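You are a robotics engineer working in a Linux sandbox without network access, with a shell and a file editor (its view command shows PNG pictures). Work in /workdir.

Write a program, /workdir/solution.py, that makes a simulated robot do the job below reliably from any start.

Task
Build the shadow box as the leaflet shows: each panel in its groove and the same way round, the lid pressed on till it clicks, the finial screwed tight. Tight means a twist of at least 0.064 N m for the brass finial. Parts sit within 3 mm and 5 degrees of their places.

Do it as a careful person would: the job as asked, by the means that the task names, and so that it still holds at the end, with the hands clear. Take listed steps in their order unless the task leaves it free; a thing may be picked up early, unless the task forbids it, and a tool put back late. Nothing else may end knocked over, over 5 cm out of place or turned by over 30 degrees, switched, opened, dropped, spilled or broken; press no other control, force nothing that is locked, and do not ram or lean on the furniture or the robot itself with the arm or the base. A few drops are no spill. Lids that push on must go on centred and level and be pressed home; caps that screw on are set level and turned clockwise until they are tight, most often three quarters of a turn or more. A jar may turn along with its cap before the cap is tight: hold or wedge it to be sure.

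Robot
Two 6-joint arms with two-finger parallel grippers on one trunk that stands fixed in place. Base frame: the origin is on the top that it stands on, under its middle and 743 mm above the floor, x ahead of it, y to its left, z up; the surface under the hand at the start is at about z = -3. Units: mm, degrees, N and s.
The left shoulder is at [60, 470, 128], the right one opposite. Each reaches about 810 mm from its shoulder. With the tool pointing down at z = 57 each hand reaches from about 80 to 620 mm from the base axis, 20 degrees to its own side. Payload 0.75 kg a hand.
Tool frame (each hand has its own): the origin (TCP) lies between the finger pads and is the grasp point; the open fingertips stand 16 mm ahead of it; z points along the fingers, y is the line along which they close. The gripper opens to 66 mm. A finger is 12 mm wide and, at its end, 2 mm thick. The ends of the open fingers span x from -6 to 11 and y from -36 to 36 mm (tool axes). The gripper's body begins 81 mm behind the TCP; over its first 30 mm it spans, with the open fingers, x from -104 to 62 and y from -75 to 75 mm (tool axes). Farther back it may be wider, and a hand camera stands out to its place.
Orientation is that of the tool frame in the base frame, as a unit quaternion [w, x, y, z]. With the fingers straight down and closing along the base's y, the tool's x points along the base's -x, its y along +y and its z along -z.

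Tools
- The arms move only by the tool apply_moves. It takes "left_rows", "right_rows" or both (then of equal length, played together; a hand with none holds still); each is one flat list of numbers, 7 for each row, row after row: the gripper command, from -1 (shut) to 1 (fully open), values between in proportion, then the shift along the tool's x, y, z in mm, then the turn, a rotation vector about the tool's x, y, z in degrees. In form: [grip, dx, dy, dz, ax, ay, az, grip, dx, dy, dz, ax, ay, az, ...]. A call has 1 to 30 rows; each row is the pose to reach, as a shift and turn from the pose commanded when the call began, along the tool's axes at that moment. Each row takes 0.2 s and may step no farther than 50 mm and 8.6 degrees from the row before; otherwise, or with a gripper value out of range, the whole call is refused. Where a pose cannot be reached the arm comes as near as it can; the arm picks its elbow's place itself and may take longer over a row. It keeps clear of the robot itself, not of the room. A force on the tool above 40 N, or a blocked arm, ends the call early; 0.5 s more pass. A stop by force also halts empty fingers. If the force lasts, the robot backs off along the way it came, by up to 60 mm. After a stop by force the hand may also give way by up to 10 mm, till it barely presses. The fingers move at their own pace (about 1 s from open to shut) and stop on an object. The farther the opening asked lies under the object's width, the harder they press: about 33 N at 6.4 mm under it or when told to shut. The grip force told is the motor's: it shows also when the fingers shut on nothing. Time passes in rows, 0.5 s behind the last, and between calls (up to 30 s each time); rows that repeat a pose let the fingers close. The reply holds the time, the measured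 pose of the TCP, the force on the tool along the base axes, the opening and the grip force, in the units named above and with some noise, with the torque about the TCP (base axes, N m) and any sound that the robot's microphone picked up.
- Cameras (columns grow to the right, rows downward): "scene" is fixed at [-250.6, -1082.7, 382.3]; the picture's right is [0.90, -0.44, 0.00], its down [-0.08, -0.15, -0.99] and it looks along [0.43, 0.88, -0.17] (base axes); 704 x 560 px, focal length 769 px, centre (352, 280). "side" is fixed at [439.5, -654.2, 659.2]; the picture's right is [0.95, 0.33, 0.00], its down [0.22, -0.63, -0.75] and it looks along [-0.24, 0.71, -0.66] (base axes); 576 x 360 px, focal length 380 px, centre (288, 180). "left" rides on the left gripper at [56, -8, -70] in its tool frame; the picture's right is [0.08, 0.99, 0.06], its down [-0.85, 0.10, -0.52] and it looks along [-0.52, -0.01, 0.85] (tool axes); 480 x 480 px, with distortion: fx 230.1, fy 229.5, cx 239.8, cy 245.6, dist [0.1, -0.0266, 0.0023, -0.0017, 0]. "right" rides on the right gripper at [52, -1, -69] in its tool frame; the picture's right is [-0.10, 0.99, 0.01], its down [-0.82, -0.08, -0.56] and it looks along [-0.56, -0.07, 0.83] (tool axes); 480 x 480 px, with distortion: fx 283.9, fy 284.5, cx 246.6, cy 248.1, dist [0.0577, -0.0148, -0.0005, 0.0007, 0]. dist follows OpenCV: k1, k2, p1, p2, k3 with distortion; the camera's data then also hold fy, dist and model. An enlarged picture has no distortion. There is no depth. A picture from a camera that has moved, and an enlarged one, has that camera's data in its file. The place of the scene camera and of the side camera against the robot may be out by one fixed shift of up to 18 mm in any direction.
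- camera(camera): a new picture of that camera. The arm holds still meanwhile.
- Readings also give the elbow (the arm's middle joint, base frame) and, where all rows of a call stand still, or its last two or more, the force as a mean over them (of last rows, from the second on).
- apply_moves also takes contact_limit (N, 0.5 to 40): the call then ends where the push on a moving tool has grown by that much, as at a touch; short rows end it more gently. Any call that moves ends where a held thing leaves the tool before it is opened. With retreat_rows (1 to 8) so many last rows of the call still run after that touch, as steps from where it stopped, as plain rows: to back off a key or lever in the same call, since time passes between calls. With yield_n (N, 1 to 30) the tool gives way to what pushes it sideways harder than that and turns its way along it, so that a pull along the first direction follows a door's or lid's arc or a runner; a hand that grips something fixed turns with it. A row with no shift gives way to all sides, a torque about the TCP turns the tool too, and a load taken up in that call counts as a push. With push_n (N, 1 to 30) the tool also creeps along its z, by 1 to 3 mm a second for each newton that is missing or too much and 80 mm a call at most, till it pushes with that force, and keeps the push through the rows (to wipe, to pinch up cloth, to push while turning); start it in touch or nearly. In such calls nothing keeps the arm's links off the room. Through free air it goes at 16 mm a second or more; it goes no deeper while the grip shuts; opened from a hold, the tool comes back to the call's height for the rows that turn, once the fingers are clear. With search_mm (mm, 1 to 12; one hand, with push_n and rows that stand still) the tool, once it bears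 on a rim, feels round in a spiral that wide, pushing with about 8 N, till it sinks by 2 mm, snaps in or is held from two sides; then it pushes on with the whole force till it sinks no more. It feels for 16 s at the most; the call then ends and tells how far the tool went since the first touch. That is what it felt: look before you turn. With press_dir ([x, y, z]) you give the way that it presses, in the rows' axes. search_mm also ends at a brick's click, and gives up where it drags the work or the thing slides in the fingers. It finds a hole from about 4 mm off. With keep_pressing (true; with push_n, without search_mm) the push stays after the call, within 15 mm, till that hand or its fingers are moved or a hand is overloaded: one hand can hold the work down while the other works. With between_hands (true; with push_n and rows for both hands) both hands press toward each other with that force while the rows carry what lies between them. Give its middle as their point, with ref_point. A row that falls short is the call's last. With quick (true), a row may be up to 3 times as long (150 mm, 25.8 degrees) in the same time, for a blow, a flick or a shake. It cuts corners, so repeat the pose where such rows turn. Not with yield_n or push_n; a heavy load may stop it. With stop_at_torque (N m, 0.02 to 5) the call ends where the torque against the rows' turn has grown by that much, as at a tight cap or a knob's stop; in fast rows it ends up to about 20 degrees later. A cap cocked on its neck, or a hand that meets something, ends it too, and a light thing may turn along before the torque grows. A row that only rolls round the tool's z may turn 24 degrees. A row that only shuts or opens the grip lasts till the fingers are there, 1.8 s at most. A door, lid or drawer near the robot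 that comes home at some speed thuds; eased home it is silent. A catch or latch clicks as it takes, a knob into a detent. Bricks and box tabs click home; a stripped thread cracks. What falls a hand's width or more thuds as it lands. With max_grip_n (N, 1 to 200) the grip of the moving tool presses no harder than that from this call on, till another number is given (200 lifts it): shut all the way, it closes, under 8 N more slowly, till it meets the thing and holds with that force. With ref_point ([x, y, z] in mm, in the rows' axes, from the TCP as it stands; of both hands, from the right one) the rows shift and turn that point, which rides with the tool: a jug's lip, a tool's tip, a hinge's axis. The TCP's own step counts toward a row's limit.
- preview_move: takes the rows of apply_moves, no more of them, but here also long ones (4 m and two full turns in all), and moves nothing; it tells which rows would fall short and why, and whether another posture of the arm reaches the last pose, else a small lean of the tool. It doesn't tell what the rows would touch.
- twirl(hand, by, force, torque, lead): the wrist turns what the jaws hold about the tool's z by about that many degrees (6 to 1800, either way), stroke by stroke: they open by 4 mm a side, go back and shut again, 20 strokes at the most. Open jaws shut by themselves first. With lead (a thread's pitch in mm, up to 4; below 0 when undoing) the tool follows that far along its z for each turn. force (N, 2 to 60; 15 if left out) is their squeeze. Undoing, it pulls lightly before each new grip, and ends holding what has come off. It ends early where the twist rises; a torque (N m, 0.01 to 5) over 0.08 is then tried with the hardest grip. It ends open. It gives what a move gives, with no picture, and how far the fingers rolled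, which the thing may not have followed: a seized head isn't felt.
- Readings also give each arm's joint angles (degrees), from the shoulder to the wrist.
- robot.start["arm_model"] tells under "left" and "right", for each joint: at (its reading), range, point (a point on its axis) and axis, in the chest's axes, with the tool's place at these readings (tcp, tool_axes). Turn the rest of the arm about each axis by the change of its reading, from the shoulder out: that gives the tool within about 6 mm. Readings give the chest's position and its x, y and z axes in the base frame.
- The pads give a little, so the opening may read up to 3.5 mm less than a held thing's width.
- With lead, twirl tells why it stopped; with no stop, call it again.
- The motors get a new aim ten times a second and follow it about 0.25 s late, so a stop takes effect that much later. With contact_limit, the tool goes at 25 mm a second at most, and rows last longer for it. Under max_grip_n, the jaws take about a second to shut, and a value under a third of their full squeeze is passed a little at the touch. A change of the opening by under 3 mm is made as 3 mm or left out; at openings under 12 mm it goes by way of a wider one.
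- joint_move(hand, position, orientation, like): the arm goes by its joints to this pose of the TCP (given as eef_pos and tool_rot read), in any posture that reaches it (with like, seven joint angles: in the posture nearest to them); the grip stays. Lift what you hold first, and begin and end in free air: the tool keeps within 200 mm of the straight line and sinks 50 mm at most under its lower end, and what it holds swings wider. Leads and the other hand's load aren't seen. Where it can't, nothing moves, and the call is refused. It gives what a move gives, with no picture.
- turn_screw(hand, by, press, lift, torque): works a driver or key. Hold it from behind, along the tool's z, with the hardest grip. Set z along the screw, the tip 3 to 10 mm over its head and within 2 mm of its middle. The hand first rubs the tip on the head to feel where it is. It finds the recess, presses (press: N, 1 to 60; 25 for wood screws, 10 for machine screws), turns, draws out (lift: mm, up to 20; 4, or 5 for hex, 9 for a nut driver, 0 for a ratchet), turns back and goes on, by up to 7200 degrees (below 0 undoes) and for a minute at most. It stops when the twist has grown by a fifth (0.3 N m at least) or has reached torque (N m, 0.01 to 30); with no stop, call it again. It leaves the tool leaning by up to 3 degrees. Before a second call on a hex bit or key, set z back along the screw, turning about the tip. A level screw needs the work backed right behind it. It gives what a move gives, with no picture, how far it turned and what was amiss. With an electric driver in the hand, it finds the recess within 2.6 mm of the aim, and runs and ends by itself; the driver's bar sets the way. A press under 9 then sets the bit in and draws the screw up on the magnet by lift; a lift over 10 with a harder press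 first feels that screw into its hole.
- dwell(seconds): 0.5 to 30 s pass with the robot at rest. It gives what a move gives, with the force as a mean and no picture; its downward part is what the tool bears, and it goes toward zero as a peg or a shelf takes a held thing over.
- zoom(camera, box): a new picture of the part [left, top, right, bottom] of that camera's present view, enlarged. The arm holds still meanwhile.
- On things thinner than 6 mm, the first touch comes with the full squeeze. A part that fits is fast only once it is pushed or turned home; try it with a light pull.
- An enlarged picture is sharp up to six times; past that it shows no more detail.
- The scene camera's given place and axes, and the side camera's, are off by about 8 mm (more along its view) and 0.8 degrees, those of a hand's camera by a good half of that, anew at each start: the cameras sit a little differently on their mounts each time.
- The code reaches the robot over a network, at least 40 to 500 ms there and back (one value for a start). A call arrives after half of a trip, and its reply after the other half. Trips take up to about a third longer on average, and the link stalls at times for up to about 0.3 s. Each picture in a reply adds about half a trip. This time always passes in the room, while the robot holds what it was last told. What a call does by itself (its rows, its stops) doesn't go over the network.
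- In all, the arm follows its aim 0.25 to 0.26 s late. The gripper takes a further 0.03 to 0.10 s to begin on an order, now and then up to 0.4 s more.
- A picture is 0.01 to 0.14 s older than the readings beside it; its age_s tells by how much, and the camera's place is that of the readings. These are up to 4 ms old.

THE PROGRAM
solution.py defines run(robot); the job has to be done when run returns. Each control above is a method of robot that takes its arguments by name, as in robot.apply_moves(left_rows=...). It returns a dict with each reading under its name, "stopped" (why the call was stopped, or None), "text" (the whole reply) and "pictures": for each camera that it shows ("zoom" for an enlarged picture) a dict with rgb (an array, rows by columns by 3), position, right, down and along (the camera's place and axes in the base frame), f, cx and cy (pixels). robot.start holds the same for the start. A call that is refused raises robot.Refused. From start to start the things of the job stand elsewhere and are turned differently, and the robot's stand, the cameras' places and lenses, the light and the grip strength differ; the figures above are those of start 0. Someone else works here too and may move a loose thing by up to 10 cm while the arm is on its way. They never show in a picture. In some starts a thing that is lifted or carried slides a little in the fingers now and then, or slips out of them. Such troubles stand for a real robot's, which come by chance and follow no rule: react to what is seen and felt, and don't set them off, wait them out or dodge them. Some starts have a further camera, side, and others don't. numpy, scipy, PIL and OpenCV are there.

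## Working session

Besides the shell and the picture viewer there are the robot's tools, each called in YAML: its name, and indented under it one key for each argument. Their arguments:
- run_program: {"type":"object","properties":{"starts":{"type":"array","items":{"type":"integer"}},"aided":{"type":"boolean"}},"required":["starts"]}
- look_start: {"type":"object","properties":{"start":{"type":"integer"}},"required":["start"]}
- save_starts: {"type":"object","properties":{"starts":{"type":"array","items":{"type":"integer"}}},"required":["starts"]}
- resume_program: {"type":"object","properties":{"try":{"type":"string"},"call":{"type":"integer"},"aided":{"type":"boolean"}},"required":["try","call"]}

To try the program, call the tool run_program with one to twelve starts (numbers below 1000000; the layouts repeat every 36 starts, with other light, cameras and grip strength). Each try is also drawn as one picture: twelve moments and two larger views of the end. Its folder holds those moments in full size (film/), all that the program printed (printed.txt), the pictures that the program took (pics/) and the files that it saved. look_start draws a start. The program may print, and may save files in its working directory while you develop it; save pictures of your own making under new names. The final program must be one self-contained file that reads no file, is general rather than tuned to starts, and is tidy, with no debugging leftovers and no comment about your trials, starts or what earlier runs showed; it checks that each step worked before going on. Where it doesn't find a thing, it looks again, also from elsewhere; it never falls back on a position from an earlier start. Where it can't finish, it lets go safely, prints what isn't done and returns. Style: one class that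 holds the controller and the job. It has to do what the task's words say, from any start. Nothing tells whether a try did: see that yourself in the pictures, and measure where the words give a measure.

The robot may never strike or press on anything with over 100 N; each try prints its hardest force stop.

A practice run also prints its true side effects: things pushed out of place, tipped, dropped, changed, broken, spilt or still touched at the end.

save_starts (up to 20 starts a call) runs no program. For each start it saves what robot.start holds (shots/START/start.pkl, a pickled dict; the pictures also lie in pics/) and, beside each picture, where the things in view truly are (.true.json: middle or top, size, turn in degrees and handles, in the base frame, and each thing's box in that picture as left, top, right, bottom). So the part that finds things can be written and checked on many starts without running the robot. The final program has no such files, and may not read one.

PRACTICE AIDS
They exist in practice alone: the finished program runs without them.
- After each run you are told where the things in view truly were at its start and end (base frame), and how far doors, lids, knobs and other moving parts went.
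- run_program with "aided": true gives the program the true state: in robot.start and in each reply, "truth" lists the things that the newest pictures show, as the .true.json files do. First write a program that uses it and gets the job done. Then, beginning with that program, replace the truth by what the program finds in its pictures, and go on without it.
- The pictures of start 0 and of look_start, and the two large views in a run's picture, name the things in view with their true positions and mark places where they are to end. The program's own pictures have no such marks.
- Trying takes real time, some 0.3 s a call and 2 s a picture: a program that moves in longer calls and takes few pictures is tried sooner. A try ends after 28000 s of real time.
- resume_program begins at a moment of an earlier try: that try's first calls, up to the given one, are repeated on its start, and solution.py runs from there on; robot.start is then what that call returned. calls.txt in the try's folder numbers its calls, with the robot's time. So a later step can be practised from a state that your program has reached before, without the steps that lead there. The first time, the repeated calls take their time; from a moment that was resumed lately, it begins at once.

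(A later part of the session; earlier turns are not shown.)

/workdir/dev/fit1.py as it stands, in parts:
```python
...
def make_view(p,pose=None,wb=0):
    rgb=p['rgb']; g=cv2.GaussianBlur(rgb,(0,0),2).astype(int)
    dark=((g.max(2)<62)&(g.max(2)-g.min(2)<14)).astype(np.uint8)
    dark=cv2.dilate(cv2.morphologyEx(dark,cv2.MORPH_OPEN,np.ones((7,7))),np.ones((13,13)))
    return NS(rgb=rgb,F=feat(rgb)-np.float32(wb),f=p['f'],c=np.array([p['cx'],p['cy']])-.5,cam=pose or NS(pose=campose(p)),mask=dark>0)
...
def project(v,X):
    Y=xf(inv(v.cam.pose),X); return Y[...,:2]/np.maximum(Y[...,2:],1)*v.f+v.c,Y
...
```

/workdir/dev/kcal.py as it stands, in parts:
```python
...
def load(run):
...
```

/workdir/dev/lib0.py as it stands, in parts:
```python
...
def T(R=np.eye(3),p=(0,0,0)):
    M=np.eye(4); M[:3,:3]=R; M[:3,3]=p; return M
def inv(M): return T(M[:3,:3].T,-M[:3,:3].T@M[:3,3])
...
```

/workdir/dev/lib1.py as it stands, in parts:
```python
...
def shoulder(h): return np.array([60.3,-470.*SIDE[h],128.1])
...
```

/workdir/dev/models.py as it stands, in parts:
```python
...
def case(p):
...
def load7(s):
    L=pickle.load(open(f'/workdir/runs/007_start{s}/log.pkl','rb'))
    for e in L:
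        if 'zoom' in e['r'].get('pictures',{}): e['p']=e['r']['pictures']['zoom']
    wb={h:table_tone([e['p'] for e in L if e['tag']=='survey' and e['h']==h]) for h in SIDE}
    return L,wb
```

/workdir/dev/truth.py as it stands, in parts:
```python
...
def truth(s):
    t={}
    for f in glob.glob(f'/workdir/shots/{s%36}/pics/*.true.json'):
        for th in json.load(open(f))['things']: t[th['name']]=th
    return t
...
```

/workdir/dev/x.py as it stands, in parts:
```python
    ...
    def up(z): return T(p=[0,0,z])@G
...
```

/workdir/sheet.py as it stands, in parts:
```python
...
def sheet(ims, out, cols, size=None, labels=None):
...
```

View /workdir/v/a.jpg

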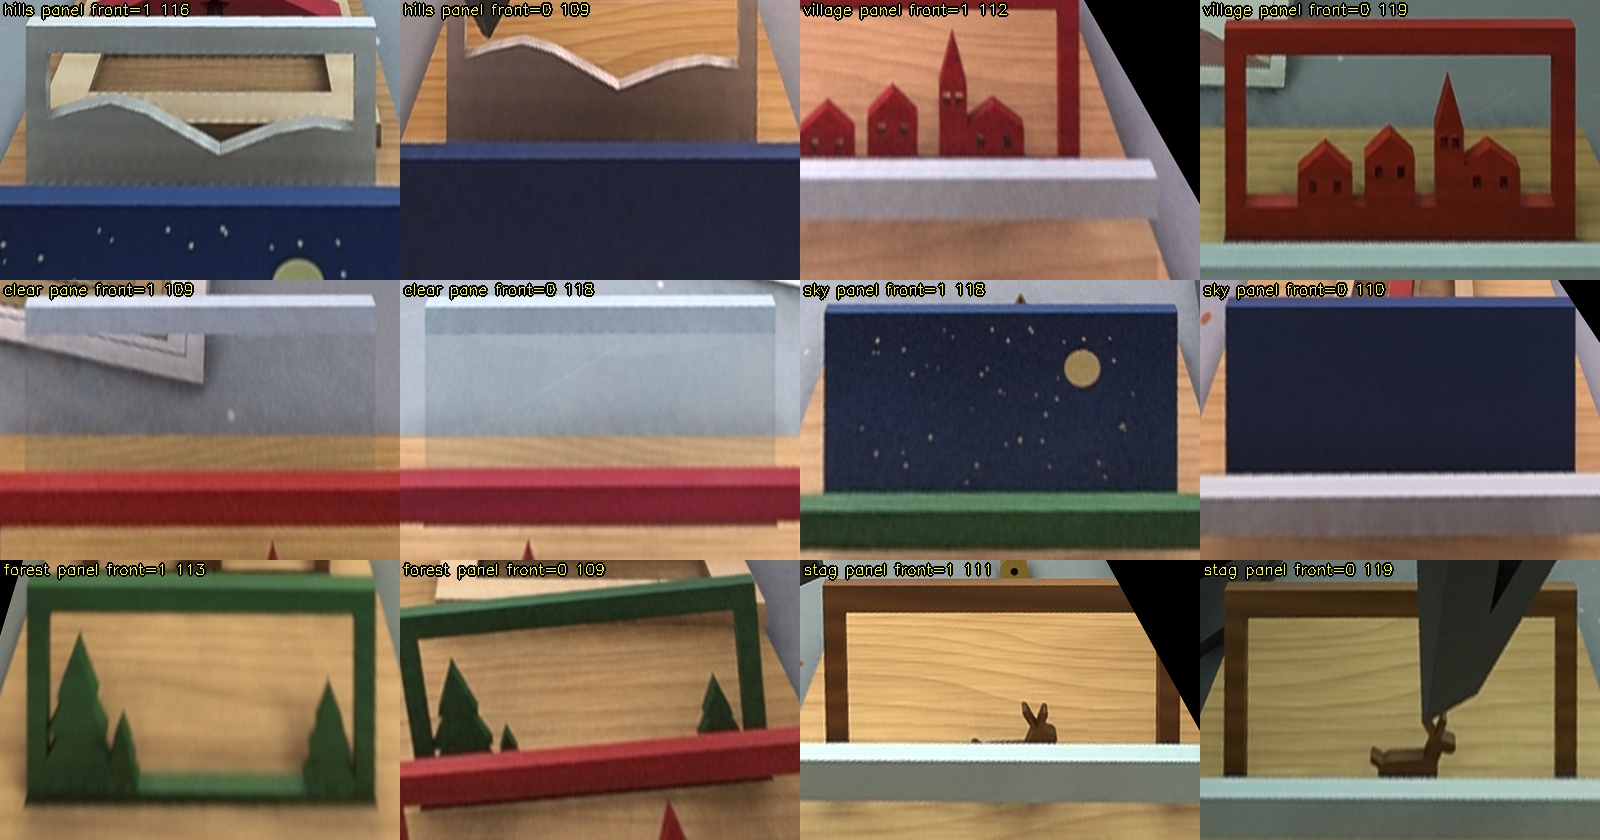

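```bash
cd /workdir && python - <<'E'
import sys; sys.path[:0]=['dev','.']
from models import *; from sheet import sheet
acc=pickle.load(open('v/panels.pkl','rb'))
for n,a in acc.items():
    for nm,r in(('side',slice(34,46)),('top',slice(17,22))):
        c=np.array([np.median(x[4][r,60:340].reshape(-1,3),0) for x in a if x[0]>.2]); print(n,nm,len(c),*np.percentile(c,[10,50,90],axis=0).T)
ims=[];lab=[]
for s in range(108,120):
    L,wb=load7(s); print(s,wb['left'],wb['right'])
    for e in L:
        if e['tag']=='brass finial_z': ims.append(e['p']['rgb'][:,:,::-1]); lab.append(s)
sheet(ims,'v/a.jpg',8,(200,200),lab)
E
```

```text
hills panel side 20 [-0.58 -0.31 -0.01] [0.06 0.26 0.58] [-0.1  -0.01  0.01]
hills panel top 20 [-0.51  0.13  0.38] [0.03 0.1  0.55] [-0.12 -0.01  0.02]
village panel side 20 [-1.15 -0.89 -0.28] [0.68 0.99 1.22] [0.06 0.42 0.56]
village panel top 20 [-0.54 -0.42 -0.03] [0.52 0.79 1.01] [-0.04  0.34  0.45]
clear pane side 24 [-0.47 -0.2  -0.08] [-0.05  0.11  0.63] [-0.05 -0.02  0.05]
clear pane top 24 [-0.36  0.15  0.39] [-0.04  0.04  0.62] [-0.05 -0.02  0.  ]
sky panel side 22 [-1.26 -1.02 -0.52] [-0.58 -0.39  0.56] [-0.01  0.08  0.14]
sky panel top 22 [-1.08 -0.51 -0.23] [-0.58 -0.45  0.57] [-0.01  0.07  0.1 ]
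forest panel side 21 [-1.3  -1.1  -0.34] [-0.    0.11  0.59] [-0.36 -0.3   0.01]
forest panel top 21 [-0.91 -0.44 -0.19] [-0.05  0.05  0.6 ] [-0.33 -0.15 -0.  ]
stag panel side 15 [-1.21 -1.04 -0.69] [0.64 0.86 0.93] [-0.04 -0.01  0.05]
stag panel top 15 [-0.44 -0.33 -0.12] [0.18 0.57 0.68] [-0.02  0.01  0.04]
108 [ 5.19 -0.   -0.  ] [ 5.13 -0.01 -0.01]
109 [5.11 0.06 0.04] [ 5.13 -0.06  0.03]
110 [ 5.21 -0.07  0.06] [ 5.11 -0.02  0.06]
111 [ 4.97 -0.05 -0.05] [ 5.09 -0.08 -0.04]
112 [ 5.22 -0.03  0.08] [ 5.19 -0.05  0.07]
113 [ 5.05  0.03 -0.06] [ 5.09  0.01 -0.07]
114 [5.25 0.01 0.04] [5.27 0.01 0.03]
115 [ 4.94 -0.06 -0.05] [ 5.28 -0.09 -0.04]
116 [ 5.28 -0.17 -0.02] [ 5.26 -0.12 -0.02]
117 [ 5.08  0.   -0.01] [ 5.22 -0.04 -0.01]
118 [ 5.17 -0.07  0.02] [ 5.3  -0.11  0.  ]
119 [ 4.78 -0.1  -0.07] [ 4.96 -0.06 -0.06]
```

View /workdir/v/a.jpg

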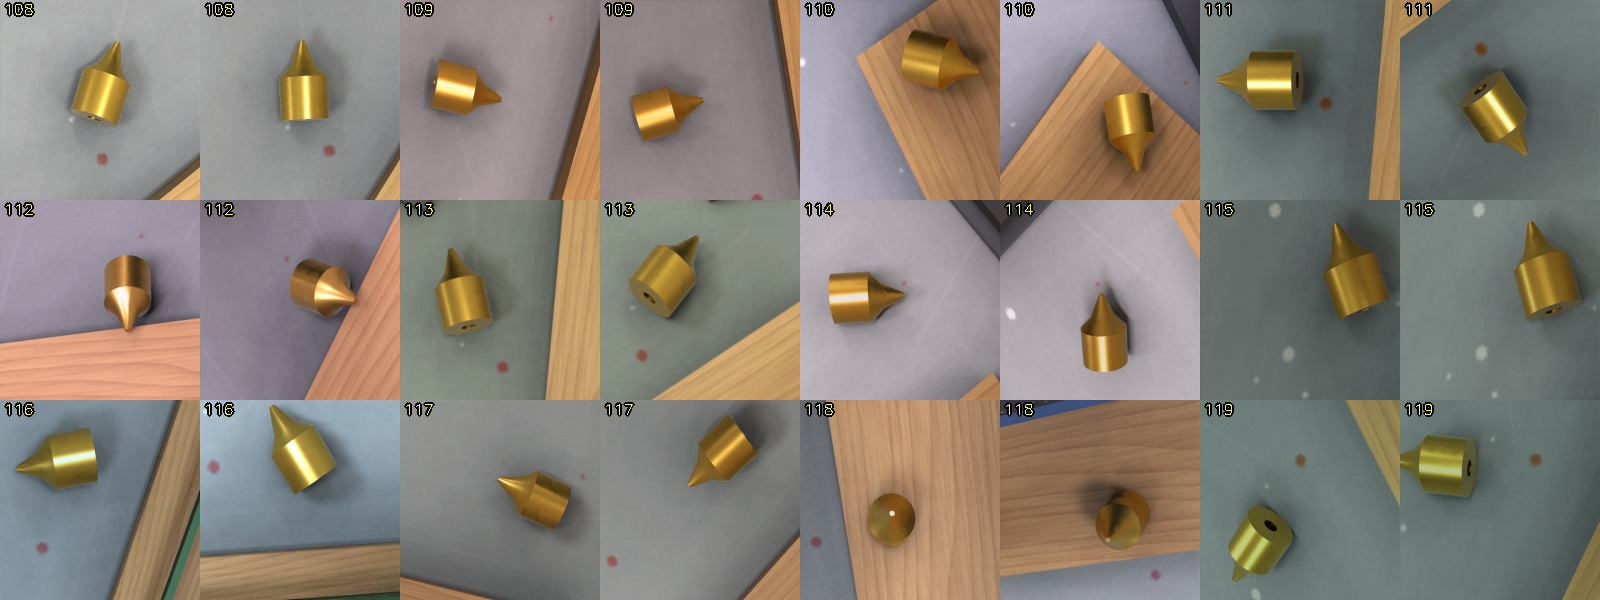

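```bash
cd /workdir && python - <<'E'
import sys; sys.path[:0]=['dev','.']
from models import *; from sheet import sheet
ims=[];lab=[]
for s in range(36):
    S=pickle.load(open(f'shots/{s}/start.pkl','rb')); p=S['pictures']['scene']; v=make_view(p)
    X,Y=np.meshgrid(np.arange(-200,700,4.),np.arange(800,300,-4.))
    u=project(v,np.dstack([X,Y,0*X-3]))[0].astype(np.float32); im=cv2.remap(v.rgb,u[...,0],u[...,1],cv2.INTER_CUBIC)[:,:,::-1].copy()
    im[50,::4]=(0,0,255); cv2.circle(im,(65,82),3,(0,255,0)); ims.append(im); lab.append(s)
    t=truth(s); f=t['brass finial']; d=np.array(f['centre'])-shoulder('left'); l=t['gabled lid']; e=np.array(l['centre'])-shoulder('left' if l['centre'][1]>0 else 'right')
    print(s,'fin',int(np.hypot(*d[:2])),d[:2].astype(int),f['tilt'],'lid',int(np.hypot(*e[:2])),e[:2].astype(int),l['tilt'],end=' | ' if s%2==0 else '\n')
sheet(ims,'v/a.jpg',6,None,lab)
E
```

```text
0 fin 237 [  94 -218] 90 lid 277 [214 176] 0 | 1 fin 214 [ 132 -168] 90 lid 223 [115 191] 7
2 fin 165 [ -19 -164] 90 lid 254 [  5 254] 0 | 3 fin 186 [  32 -184] 90 lid 252 [178 179] 7
4 fin 173 [  55 -164] 63 lid 193 [ 91 170] 7 | 5 fin 187 [ 131 -133] 90 lid 292 [111 270] 0
6 fin 157 [   2 -157] 90 lid 298 [118 274] 0 | 7 fin 235 [ -29 -234] 90 lid 220 [ 71 209] 0
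8 fin 254 [ 169 -190] 90 lid 441 [ 364 -249] 0 | 9 fin 241 [ 201 -133] 90 lid 227 [166 155] 8
10 fin 203 [  26 -202] 0 lid 207 [ 65 197] 0 | 11 fin 232 [ -48 -227] 90 lid 248 [-31 247] 0
12 fin 217 [ 123 -179] 90 lid 238 [161 175] 7 | 13 fin 170 [  86 -147] 90 lid 269 [ 90 254] 21
14 fin 219 [ 128 -178] 90 lid 225 [130 184] 0 | 15 fin 167 [ 113 -123] 90 lid 296 [175 239] 9
16 fin 133 [  81 -106] 90 lid 238 [114 209] 0 | 17 fin 207 [ 181 -101] 90 lid 241 [ 97 221] 0
18 fin 134 [  33 -130] 90 lid 274 [112 250] 0 | 19 fin 190 [ 113 -153] 90 lid 193 [ 24 192] 12
20 fin 240 [   7 -240] 90 lid 245 [190 154] 0 | 21 fin 181 [181   9] 90 lid 377 [172 336] 9
22 fin 209 [ 121 -170] 90 lid 243 [ 46 239] 0 | 23 fin 241 [ 184 -155] 90 lid 281 [207 190] 8
24 fin 223 [ 181 -130] 90 lid 218 [ 91 198] 0 | 25 fin 162 [ 110 -119] 90 lid 261 [114 235] 8
26 fin 198 [   0 -198] 90 lid 306 [ 202 -230] 0 | 27 fin 162 [ 106 -122] 90 lid 260 [ 58 254] 10
28 fin 156 [  29 -154] 90 lid 208 [ 114 -174] 0 | 29 fin 222 [ 141 -171] 90 lid 418 [ 345 -236] 0
30 fin 179 [ 108 -143] 90 lid 223 [ 97 201] 0 | 31 fin 222 [  29 -221] 90 lid 230 [144 179] 11
32 fin 182 [ 109 -146] 90 lid 312 [211 230] 12 | 33 fin 179 [ 114 -138] 90 lid 195 [-19 195] 9
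34 fin 209 [ 147 -148] 90 lid 274 [ 26 273] 8 | 35 fin 185 [  70 -171] 90 lid 263 [ -8 263] 0
```

View /workdir/v/a.jpg

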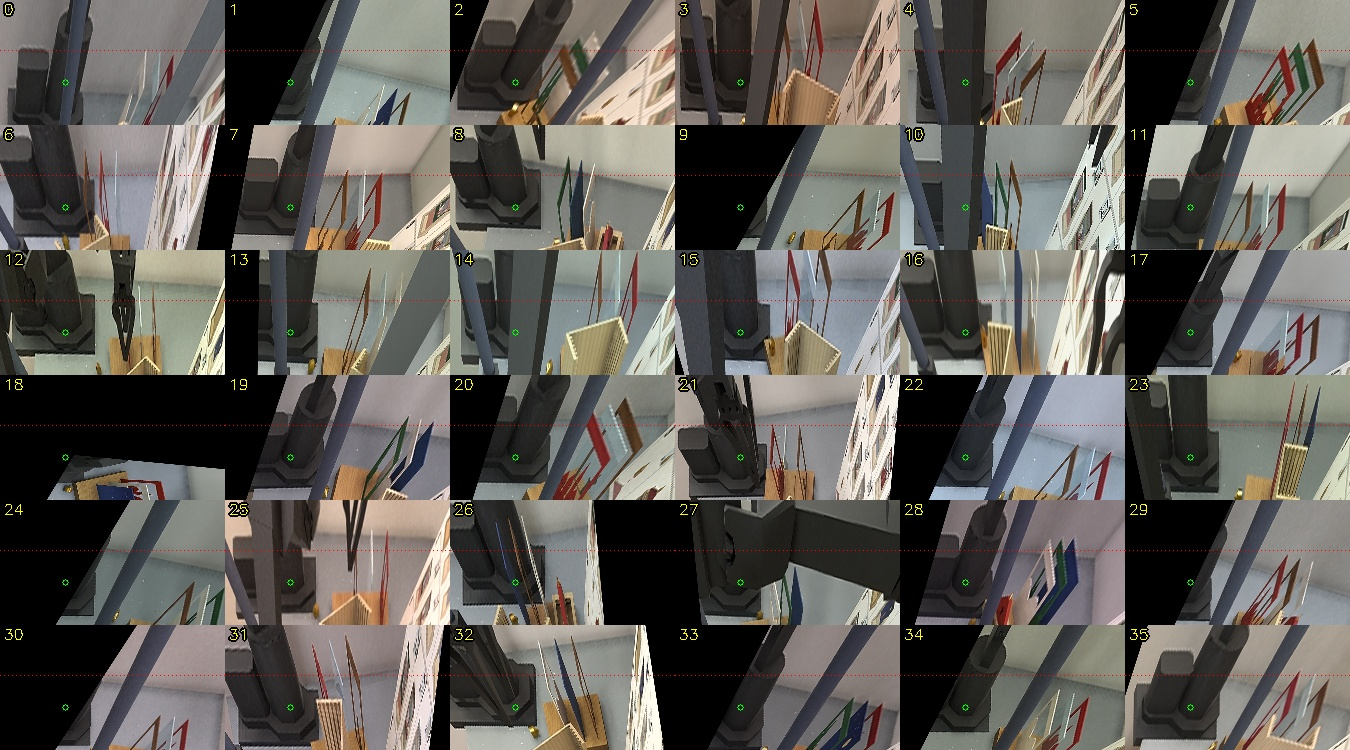

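```bash
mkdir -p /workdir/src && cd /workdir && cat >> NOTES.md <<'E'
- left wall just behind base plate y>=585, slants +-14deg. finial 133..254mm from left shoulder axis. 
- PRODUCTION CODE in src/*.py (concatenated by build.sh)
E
cat > src/a_geometry.py <<'E'
"""Builds the shadow box: six panels into their grooves, the lid pressed on, the finial screwed tight.

Every part is a union of convex solids whose edges are fitted to the hand cameras' pictures. All
sightings go into one least-squares estimate, which also yields the errors of the joint readings and
of the camera mounts. One hand carries a part while the other hand's camera watches it.

Lengths are in mm and poses are 4 x 4 matrices. Angles are in degrees, except in twists
(a shift and a rotation vector in radians, six numbers).
"""
import itertools
from functools import lru_cache, partial
from types import SimpleNamespace as Record

import cv2
import numpy as np
from numpy.linalg import inv, norm
from scipy import ndimage
from scipy.optimize import linear_sum_assignment
from scipy.spatial import ConvexHull
from scipy.spatial.transform import Rotation

# ---------------------------------------------------------------------------------------- poses


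def shift(x=0.0, y=0.0, z=0.0):
    offset = np.stack(np.broadcast_arrays(x, y, z), -1)
    pose = np.tile(np.eye(4), offset.shape[:-1] + (1, 1))
    pose[..., :3, 3] = offset
    return pose


def turn(i, j, degrees):
    pose = shift(np.zeros(np.shape(degrees)))
    pose[..., i, i] = pose[..., j, j] = np.cos(np.radians(degrees))
    pose[..., j, i] = np.sin(np.radians(degrees))
    pose[..., i, j] = -pose[..., j, i]
    return pose


rx, ry, rz = partial(turn, 1, 2), partial(turn, 2, 0), partial(turn, 0, 1)
DOWN = ry(180)


def apply(pose, points):
    """Points taken through a pose, or through each of a stack of poses."""
    offset = pose[:3, 3] if pose.ndim == 2 else pose[..., None, :3, 3]
    return np.asarray(points, float) @ np.swapaxes(pose[..., :3, :3], -1, -2) + offset


def twist(goal, pose):
    """The shift and the turn about its own origin that take pose to goal."""
    return np.r_[goal[:3, 3] - pose[:3, 3], Rotation.from_matrix(goal[:3, :3] @ pose[:3, :3].T).as_rotvec()]


def nudge(pose, step):
    moved = shift(*(pose[:3, 3] + step[:3]))
    moved[:3, :3] = cv2.Rodrigues(np.asarray(step[3:], float))[0] @ pose[:3, :3]
    return moved


def swing(axes, pivots, point):
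    """Twists at a point (columns) for one radian about each of some axes."""
    return np.hstack([np.cross(axes, point - pivots), axes]).T


def unit(vectors):
    return vectors / norm(vectors, axis=-1, keepdims=True)


def angle(a, b):
    return np.degrees(np.arccos(np.clip((unit(a) * unit(b)).sum(-1), -1, 1)))


def heading(pose):
    return np.degrees(np.arctan2(pose[..., 1, 0], pose[..., 0, 0]))


def lean(pose):
    return angle(pose[..., :3, 2], np.array([0, 0, 1.0]))


def grid(*values):
    return [a.ravel() for a in np.meshgrid(*values, indexing='ij')]


# ---------------------------------------------------------------------------------------- the arms

SIDES = {'left': 1, 'right': -1}
UPPER_ARM, FOREARM, HAND = np.hypot(300, 60), 300.0, 199.7
BEND = np.degrees(np.arctan2(60, 300))
JOINT_LOW = np.array([-150, -45, 28, -110, 12, -168])
JOINT_HIGH = np.array([150, 63, 168, 110, 119, 168])
SAG = np.array([0, -0.19, -0.16, -0.7, -0.45, 0])  # degrees of command per N m of weight
FRICTION = np.array([0.27, 0.5, 0.4, 0.1, 0.05, 0.3])  # degrees by which a joint trails its command


def links(shoulder, q):
    """Frames of the waist, upper arm, forearm, forearm roll, wrist and tool for joint angles q."""
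    q = np.moveaxis(q, -1, 0)
    waist = shift(*shoulder) @ rz(q[0])
    upper = waist @ ry(q[1])
    fore = upper @ shift(60, 0, 300) @ ry(q[2])
    roll = fore @ shift(z=FOREARM) @ rz(q[3])
    wrist = roll @ ry(q[4])
    return np.array([waist, upper, fore, roll, wrist, wrist @ shift(z=HAND) @ rz(q[5])])


def joint_axes(frames):
    return frames[range(6), :3, [2, 1, 1, 2, 1, 2]], frames[:, :3, 3]


def solve_joints(shoulder, tool):
    """Joint angles for a tool pose, elbow up. Beyond reach the elbow comes out straight."""
    wrist = tool[..., :3, 3] - HAND * tool[..., :3, 2] - shoulder
    span = norm(wrist, axis=-1)
    waist = np.degrees(np.arctan2(wrist[..., 1], wrist[..., 0]))
    slope, at_shoulder, at_wrist = np.degrees(np.arccos(np.clip([
        wrist[..., 2] / span,
        (span ** 2 + UPPER_ARM ** 2 - FOREARM ** 2) / (2 * span * UPPER_ARM),
        (span ** 2 + FOREARM ** 2 - UPPER_ARM ** 2) / (2 * span * FOREARM)], -1, 1)))
    rest = ry(-slope - at_wrist) @ rz(-waist) @ tool
    return np.stack([waist, slope - at_shoulder - BEND, at_shoulder + at_wrist + BEND, *np.degrees([
        np.arctan2(rest[..., 1, 2], rest[..., 0, 2]), np.arccos(np.clip(rest[..., 2, 2], -1, 1)),
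        np.arctan2(rest[..., 2, 1], -rest[..., 2, 0])])], -1)


def within_limits(q):
    return ((q > JOINT_LOW) & (q < JOINT_HIGH)).all(-1)


def weight_torques(frames):
    axes, pivots = joint_axes(frames)
    torques = np.zeros(6)
    for link, kg, middle in (1, 0.8, (30, 0, 150)), (2, 0.75, (0, 0, 150)), (5, 0.9, (-8, 0, -110)):
        torques[:link + 1] -= 9.8e-3 * kg * swing(axes, pivots, apply(frames[link], middle))[2, :link + 1]
    return torques


def arm_balls(frames, opening):
    """Balls (middles, radii) that cover an arm; the last ones are those of the hand."""
    hand = [(0, 0, -150, 38), (0, 0, -100, 35), (48, 0, -88, 30), (-78, 0, -110, 36), (-40, 0, -130, 35)]
    for side in 1, -1:
        hand += [(0, 50 * side, -100, 30)]
        hand += [(x, side * (opening / 2 + y), z, r) for x, y, z, r in
                 ((2, 2, 11, 5), (2, 5, 0, 8), (0, 11, -20, 14), (0, 18, -50, 24))]
    groups = ((1, [(0, 0, 220, 32), (0, 0, 295, 30)]), (2, [(0, 0, z, 38) for z in range(0, 301, 60)]), (5, hand))
    return (np.concatenate([apply(frames[link], np.array(balls)[:, :3]) for link, balls in groups], -2),
            np.array([ball[3] for _, balls in groups for ball in balls]))


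E
cat > src/b_shapes.py <<'E'
# ---------------------------------------------------------------------------------------- shapes

# Colours against the table's: warmth, magenta and their spread; lightness and its spread.
PAINTS = np.array([
    [0.13, 0.0, 0.09, 0.2, 0.3], [0.47, -0.045, 0.17, 0, 9], [0.7, 0.0, 0.2, 0, 9], [0.9, 0.42, 0.3, 0, 9],
    [1.25, -0.32, 0.35, 0, 9], [0.1, 0.0, 0.3, -1.3, 0.45], [-0.48, 0.08, 0.25, -0.9, 0.7],
    [0.17, -0.02, 0.15, 0, 0.7], [0.05, -0.3, 0.2, -0.8, 0.7], [0.8, 0.0, 0.22, -0.9, 0.45],
    [0.0, -0.02, 0.15, 0.1, 0.45], [0.5, -0.1, 0.4, 0, 0.6]])
PAPER, WOOD, OAK, RED, BRASS, BLACK, NAVY, WHITE, GREEN, BROWN, FROST, YELLOW = range(len(PAINTS))

# Nominal sizes; the kit's common scale is measured.
CASE_TOP, CASE_FLOOR, CASE_INNER, CASE_OUTER, CASE_DEPTH = 112.2, 10.7, 70.75, 77.8, 35.5
GROOVES = 27.5 - 11 * np.arange(6)
PANEL_HALF, PANEL_HEIGHT, PANEL_TOP_IN_SLOT = 70.0, 100.0, 104.0
SLOT_ROWS = ((-25, 25, 75), (-75, -25, 25), (5, 45, 85), (-85, -45, -5))
LID_SKIRT, GABLE_TOP, STUD_TOP = 7.0, 45.0, 51.6
FINIAL_RADIUS, FINIAL_FOOT = 10.0, 9.0


def box(xs, ys, zs):
    return np.array(list(itertools.product(xs, ys, zs)), float)


def prism(outline, axis, ends):
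    return np.vstack([np.insert(np.array(outline, float), axis, end, 1) for end in ends])


def ring(radius, sides=20):
    return radius * rz(np.arange(sides) * 360 / sides)[:, :2, 0]


def both(half):
    return -half, half


def solid(corners, paint=BLACK):
    planes = ConvexHull(corners).equations
    planes = planes[np.unique(np.round(planes, 3) + 0.0, axis=0, return_index=True)[1]]
    on = (np.abs(corners @ planes[:, :3].T + planes[:, 3]) < 1e-3).astype(int)
    return Record(corners=corners, planes=planes, paint=paint, edges=corners[np.argwhere(np.tril(on @ on.T > 1, -1))])


def case_shape():
    """Origin under its middle, the back wall at +y. The ribs come last."""
    walls = (CASE_FLOOR, CASE_TOP)
    parts = [box(both(88), both(45.9), (0, CASE_FLOOR)), box(both(CASE_INNER), (31.5, CASE_DEPTH), walls)]
    parts += [box((side * CASE_INNER, side * CASE_OUTER), both(CASE_DEPTH), walls) for side in (1, -1)]
    for side, middle in itertools.product((1, -1), range(-33, 34, 11)):
        outline = [(np.clip(middle + y, -CASE_DEPTH, 32), z)
                   for half, z in ((3.63, CASE_FLOOR), (3.63, CASE_TOP - 6.4), (1.63, CASE_TOP)) for y in both(half)]
        parts.append(prism(outline + [(-CASE_DEPTH, CASE_TOP)] * (middle == -33), 0, (side * 65.7, side * CASE_INNER)))
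    return [solid(part, WOOD) for part in parts]


def panel_shape(paint, sill, *figures):
    """Origin in the middle of its top edge, the front at -y. Figures stand on the frame's sill."""
    parts = [box(both(70), both(1.5), (89, 100)), box(both(70), both(1.5), (0, sill))]
    parts += [box((side * 61, side * 70), both(1.5), (sill, 89)) for side in (1, -1)]
    parts += [prism(np.reshape(figure, (-1, 2)), 1, both(1.5)) for figure in figures]
    return [solid(part - [0, 0, PANEL_HEIGHT], paint) for part in parts]


def lid_shape():
    """Origin in the middle of the skirt's lower rim."""
    plate, skirt = (LID_SKIRT, 12), (0, LID_SKIRT)
    parts = [box(both(62), both(9), plate)]
    for side in 1, -1:
        parts += [box(both(82.6), (side * 30, side * 40.1), plate), box((side * 62, side * 82.6), both(30), plate),
                  box(both(82.6), (side * 36.1, side * 40.1), skirt), box((side * 78.6, side * 82.6), both(36.1), skirt)]
    gable = prism([(x, z) for half, z in ((76, 12), (76, 16), (11, GABLE_TOP)) for x in both(half)], 1, both(6))
    stud = prism(ring(2.45, 10), 2, (GABLE_TOP, STUD_TOP))
    return [solid(gable, RED), solid(stud, BRASS)] + [solid(part, WOOD) for part in parts]


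def finial_shape():
    """Origin in the middle of its barrel, the point at +z."""
    rings = [prism(ring(r), 2, [z]) for r, z in ((FINIAL_RADIUS, -FINIAL_FOOT), (FINIAL_RADIUS, 9), (5, 15), (1, 25))]
    return [solid(np.vstack(pair), BRASS) for pair in zip(rings, rings[1:])]


def leaflet_shape():
    """Origin under the middle of its front edge; it leans toward +y."""
    return [solid(prism([(0, 0), (135, 265), (193, 0)], 0, both(210)), PAPER)]


@lru_cache(None)
def finger_shape(opening):
    sections = (((-4.95, 5.28), (0.46, 2.14), 16), ((-17.9, 12.4), (4.1, 18.5), -20), ((-28, 18), (7, 34), -50))
    return [solid(np.vstack([box(np.add(xs, 3.7), side * np.add(ys, opening / 2), [z]) for xs, ys, z in pair]))
            for pair in zip(sections, sections[1:]) for side in (1, -1)]


# From the back groove to the front one, each as the leaflet shows it from the front.
PANELS = {
    'sky panel': [solid(box(both(70), both(1.5), (-100, 0)), NAVY),
                  solid(prism(ring(7.3, 12) + (33, -25), 1, (-1.6, 0)), YELLOW)],
    'hills panel': panel_shape(WHITE, 48, (-61, 48, -61, 61, -38, 69, -20, 65, 8, 48),
                               (8, 48, 28, 57, 48, 60, 61, 58, 61, 48)),
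    'village panel': panel_shape(RED, 27, (-41, 27, -41, 44, -30, 51, -19, 44, -19, 27),
                                 (-14, 27, -14, 48, -4, 57, 6, 48, 6, 27), (14, 27, 14, 59, 19, 80, 25, 59, 25, 27),
                                 (25, 27, 25, 45, 35, 53, 48, 44, 48, 27)),
    'forest panel': panel_shape(GREEN, 18, (-61, 18, -61, 35, -48, 79, -32, 18), (-38, 18, -31, 48, -24, 18),
                                (40, 18, 51, 61, 61, 18)),
    'stag panel': panel_shape(BROWN, 14, (-10, 25, -10, 33, 16, 33, 16, 25), (10, 33, 12, 42, 21, 38, 16, 33)),
    'clear pane': [solid(box(both(70), both(1.5), (-11, 0)), FROST)],
}
HAND_BODY = [solid(box(both(22), both(72), (-112, -83))), solid(box((-104, 62), both(24), (-135, -83))),
             solid(box(both(28), both(32), (-230, -110)))]


E
cat > src/c_vision.py <<'E'
# ---------------------------------------------------------------------------------------- pictures


def colour_features(rgb):
    """Lightness, warmth and magenta, all logarithmic."""
    red, green, blue = cv2.split(np.log(cv2.GaussianBlur(rgb.astype(np.float32), (0, 0), 0.8) + 12))
    return cv2.merge([(red + green + blue) / 3, red - blue, (red + blue) / 2 - green])


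def commonest_colour(features):
    colour = np.median(features, 0)
    for radius in 0.2, 0.1, 0.05:
        distance = norm((features - colour) * [0.2, 1, 1], axis=1)
        colour = np.median(features[distance <= max(radius, distance.min())], 0)
    return colour


def likeness(features, paint):
    warmth, magenta, spread, lightness, latitude = np.moveaxis(PAINTS[paint], -1, 0)
    hue = ((features[..., 1] - warmth) ** 2 + 2 * (features[..., 2] - magenta) ** 2) / spread ** 2
    return np.exp(-0.5 * (hue + ((features[..., 0] - lightness) / latitude) ** 2))


def project(view, points):
    """Pixels and depths of points."""
    local = (points - view.pose[:3, 3]) @ view.pose[:3, :3]
    return local[..., :2] / np.maximum(local[..., 2:], 1) * view.f + view.centre, local[..., 2]


def sight_lines(view, pixels):
    return np.c_[(pixels - view.centre) / view.f, np.ones(len(pixels))] @ view.pose[:3, :3].T


def cast(view, pixels, bodies):
    """Depth, paint and upward slope of the first face of bodies (solids, placing) at each pixel."""
    depth, paint, upward = np.full(len(pixels), 1e4), np.full(len(pixels), -1), np.zeros(len(pixels))
    columns, rows = pixels.T.copy()
    for solids, placing in bodies:
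        back = inv(placing)
        eye, lines = apply(back, view.pose[:3, 3]), sight_lines(view, pixels) @ back[:3, :3].T
        for part in solids:
            corners = project(view, apply(placing, part.corners))[0]
            (left, top), (right, bottom) = corners.min(0), corners.max(0)
            near = np.flatnonzero((columns > left) & (columns < right) & (rows > top) & (rows < bottom))
            if len(near):
                rate = part.planes[:, :3] @ lines[near].T + 1e-12
                reach = -(part.planes[:, :3] @ eye + part.planes[:, 3])[:, None] / rate
                entries = np.where(rate < 0, reach, 0)
                entry = entries.max(0)
                hit = (entry < np.where(rate > 0, reach, 1e4).min(0)) & (entry < depth[near])
                depth[near[hit]], paint[near[hit]] = entry[hit], part.paint
                upward[near[hit]] = (part.planes[:, :3] @ placing[2, :3])[entries[:, hit].argmax(0)]
    return depth, paint, upward


def lay_out(view, placing, points, tangents):
    """Pixels, picture normals and depths of edge points."""
    pixels, depth = project(view, apply(placing, points))
    along = project(view, apply(placing, points + 0.1 * tangents))[0] - pixels + 1e-12
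    return pixels, unit(along[:, ::-1] * [-1, 1]), depth


def visible_edges(view, solids, placing, others=(), spacing=4):
    """Points on a body's edges that should show: borders of a paint, and creases lit from above."""
    edges = np.vstack([part.edges for part in solids])
    ends, depth = project(view, apply(placing, edges))
    counts = np.minimum(norm(ends[:, 0] - ends[:, 1], axis=1) / spacing + 0.7, 300).astype(int) * (depth.min(1) > 15)
    edge = np.repeat(np.arange(len(edges)), counts)
    share = (np.arange(len(edge)) - (np.cumsum(counts) - counts)[edge] + 0.5) / counts[edge]
    run = edges[edge, 1] - edges[edge, 0]
    points, tangents = edges[edge, 0] + share[:, None] * run, unit(run)
    pixels, normals, depth = lay_out(view, placing, points, tangents)
    keep = np.flatnonzero(((pixels > 3) & (pixels < len(view.features) - 4)).all(1))

    def beside(bodies, *offsets):
        found = cast(view, np.vstack([pixels[keep] + offset * normals[keep] for offset in offsets]), bodies)
        return [values.reshape(len(offsets), -1) for values in found]

    if others:
        keep = keep[beside(others, -3, 0, 3)[0].min(0) > depth[keep] - 4]
    first, paint, upward = beside([(solids, placing)], -1.5, 1.5, -0.05, 0.05)
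    border = (paint[0] != paint[1]) & (paint[2] != paint[3])
    crease = (paint[0] == paint[1]) & (paint[0] != BRASS) & ((upward[1] - upward[0]) * (upward[3] - upward[2]) > 0.2)
    inward = np.sign(np.where(border, paint[1] - paint[0], upward[1] - upward[0]))
    shows = (border | crease) & (first[2:].min(0) > depth[keep] - 1)
    return Record(points=points[keep[shows]], tangents=tangents[keep[shows]] * inward[shows, None],
                  border=border[shows], paint=paint[:2].max(0)[shows])


def match_edges(view, edges, pixels, normals, spread):
    """For each edge point, the offset to the likeliest edge in the picture and that edge's merit."""
    reach = int(2.5 * spread) + 2
    across = pixels[:, None] + np.arange(-reach - 2, reach + 3)[:, None] * normals[:, None]
    along = (normals[:, ::-1] * [1, -1])[:, None]
    profile = sum(cv2.remap(view.features, (across + step * along).astype(np.float32), None, cv2.INTER_LINEAR,
                            borderMode=cv2.BORDER_REPLICATE) for step in (-2, 0, 2)) / 3
    slope, alike = (profile[:, 3:-1] - profile[:, 1:-3]) / 2, likeness(profile, edges.paint[:, None])
    border, inside, outside = edges.border[:, None], alike[:, 4:], alike[:, :-4]
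    contrast = np.where(border, np.sqrt(slope ** 2 @ [1, 2.25, 2.25]), np.maximum(slope[..., 0], 0))
    merit = contrast / (contrast + 0.03) * (contrast > 0.01)
    merit *= np.where(border, (0.15 + 0.85 * inside) * (1 - 0.75 * outside), 0.1 + 0.5 * inside)
    contrast *= np.exp(profile[:, 2:-2, 0])
    before, here, after = contrast[:, :-2], contrast[:, 1:-1], contrast[:, 2:]
    offset = np.arange(1 - reach, reach) + np.clip(
        0.5 * (before - after) / np.minimum(before - 2 * here + after, -1e-9), -0.5, 0.5)
    merit = np.where((here >= before) & (here > after), merit[:, 1:-1], 0)
    best = np.arange(len(merit)), (merit * np.exp(-0.5 * (offset / spread) ** 2)).argmax(1)
    return offset[best], merit[best]


def fit_edges(view, solids, size, pose, expected, covariance, others, spreads):
    """Moves a body's pose till its edges lie on those in the picture, narrowing the search by spreads (px)."""
    prior = inv(covariance)
    for count, spread in enumerate(spreads):
        placing = pose * [size, size, size, 1]
        if count % 4 == 0:
            edges = visible_edges(view, solids, placing, others)
        if len(edges.points) < 12:
            return Record(pose=pose, share=0.0, support=0.0, count=0)
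        pixels, normals, depth = lay_out(view, placing, edges.points, edges.tangents)
        offset, merit = match_edges(view, edges, pixels, normals, spread)
        gain = np.c_[normals * view.f, (normals * (view.centre - pixels)).sum(1)] / depth[:, None] @ view.pose[:3, :3].T
        jacobian = np.c_[gain, np.cross(edges.points @ placing[:3, :3].T, gain)]
        pull, step = prior @ twist(expected, pose), np.zeros(6)
        for _ in range(4):
            weight = merit / (spread * (1 + ((offset - jacobian @ step) / (0.8 * spread)) ** 2)) ** 2
            information = jacobian.T @ (jacobian * weight[:, None])
            step = np.linalg.solve(information + prior, jacobian.T @ (weight * offset) + pull)
        pose, offset = nudge(pose, step), offset - jacobian @ step
    scatter = inv(information + np.diag([1e-4] * 3 + [1e-1] * 3))
    hits = np.minimum(merit / 0.25, 1) * (np.abs(offset) < 1.2)
    return Record(pose=pose, scatter=scatter, rest=scatter @ jacobian.T @ (weight * offset),
                  share=hits.mean(), support=(hits - 0.3).sum(), count=len(hits))


def paint_maps(view, solids):
    return {paint: cv2.GaussianBlur(likeness(view.features, paint), (0, 0), 2) for paint in {s.paint for s in solids}}


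def best_shifts(view, maps, solids, placing, reach, count, others=()):
    """The picture shifts (vote, pixels) that best put a body's borders on the borders of its paints."""
    edges = visible_edges(view, solids, placing, others, spacing=8)
    pixels, normals, _ = lay_out(view, placing, edges.points, edges.tangents)
    steps = np.arange(-reach, reach + 1, 2 + reach // 30)
    votes = np.zeros((len(steps), len(steps)))
    for paint, side in itertools.product(maps, (1, -1)):
        probes = (pixels + 4 * side * normals + 0.5)[edges.border & (edges.paint == paint)].astype(int)
        columns, rows = np.clip(probes.T[..., None] + steps, 0, len(view.features) - 1)
        votes += side * maps[paint][rows[:, None], columns[..., None]].sum(0)
    peaks = np.argwhere(votes == ndimage.maximum_filter(votes, 5))
    return [(votes[tuple(peak)], steps[peak]) for peak in peaks[np.argsort(-votes[tuple(peaks.T)])[:count]]]


E
cat > src/d_estimate.py <<'E'
# ---------------------------------------------------------------------------------------- the job


class ShadowBoxBuilder:
    """The controller and the job. A step that fails raises RuntimeError and is tried again."""

    # Unknown in each arm: six joint offsets, the give of two wrist joints, the twist of the camera's mount.
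    ARM_SPREAD = np.r_[[2.0] * 6, 0.5, 0.5, [3.0] * 3, [0.008] * 3]
    ARM_USUAL = np.r_[[0.0] * 6, 0.7, 0.7, [0.0] * 6]
    # The kit's scale and the table's height come first.
    SPREAD = np.r_[0.05, 6.0, ARM_SPREAD, ARM_SPREAD]
    USUAL = np.r_[1.0, -3.0, ARM_USUAL, ARM_USUAL]

    def __init__(self, robot):
        self.robot, self.readings = robot, robot.start
        self.random = np.random.default_rng(0)
        self.unknowns = self.USUAL.copy()
        self.covariance = np.diag(self.SPREAD ** 2)
        self.spots, self.sightings, self.survey = [], [], []
        self.arms = []
        for index, (name, side) in enumerate(SIDES.items()):
            arm = Record(name=name, side=side, shoulder=np.array([60.3, 470 * side, 128.1]), opening=66.0, tone=None,
                         errors=slice(2 + 14 * index, 16 + 14 * index), way=np.zeros(6), trim=np.zeros(6))
            picture = robot.start['pictures'][name]
            camera = shift(*picture['position'])
            camera[:3, :3] = Rotation.from_matrix(np.c_[picture['right'], picture['down'], picture['along']]).as_matrix()
            arm.command = self.read_tool(arm)
            arm.mount = inv(arm.command) @ camera
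            self.arms.append(arm)
        self.case = self.new_thing('case', case_shape(), rough=4, flat=True)
        self.leaflet = self.new_thing('leaflet', leaflet_shape(), flat=True, scaled=False)
        self.boards = [self.new_thing(name + ' board', [solid(box(both(95), both(105), (0, 16)), OAK)], flat=True)
                       for name in SIDES]
        self.panels = [self.new_thing(name, shape, bounds=PANELS['sky panel'][0].corners)
                       for name, shape in PANELS.items()]
        self.lid = self.new_thing('lid', lid_shape())
        self.finial = self.new_thing('finial', finial_shape())
        self.things = [self.case, self.leaflet, *self.boards, *self.panels, self.lid, self.finial]

    @staticmethod
    def new_thing(name, solids, rough=None, bounds=None, flat=False, scaled=True):
        """Its first few solids (rough) make its outline; a flat thing stands level on the table."""
        corners = np.vstack([part.corners for part in solids]) if bounds is None else bounds
        low, high = corners.min(0), corners.max(0)
        return Record(name=name, solids=solids, rough=solids[:rough], hull=solid(corners), middle=(low + high) / 2,
                      radius=norm(high - low) / 2, flat=flat, scaled=scaled, spot=None)

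    # ------------------------------------------------------------------------------------ estimates

    @property
    def scale(self):
        return self.unknowns[0]

    @property
    def table(self):
        return self.unknowns[1]

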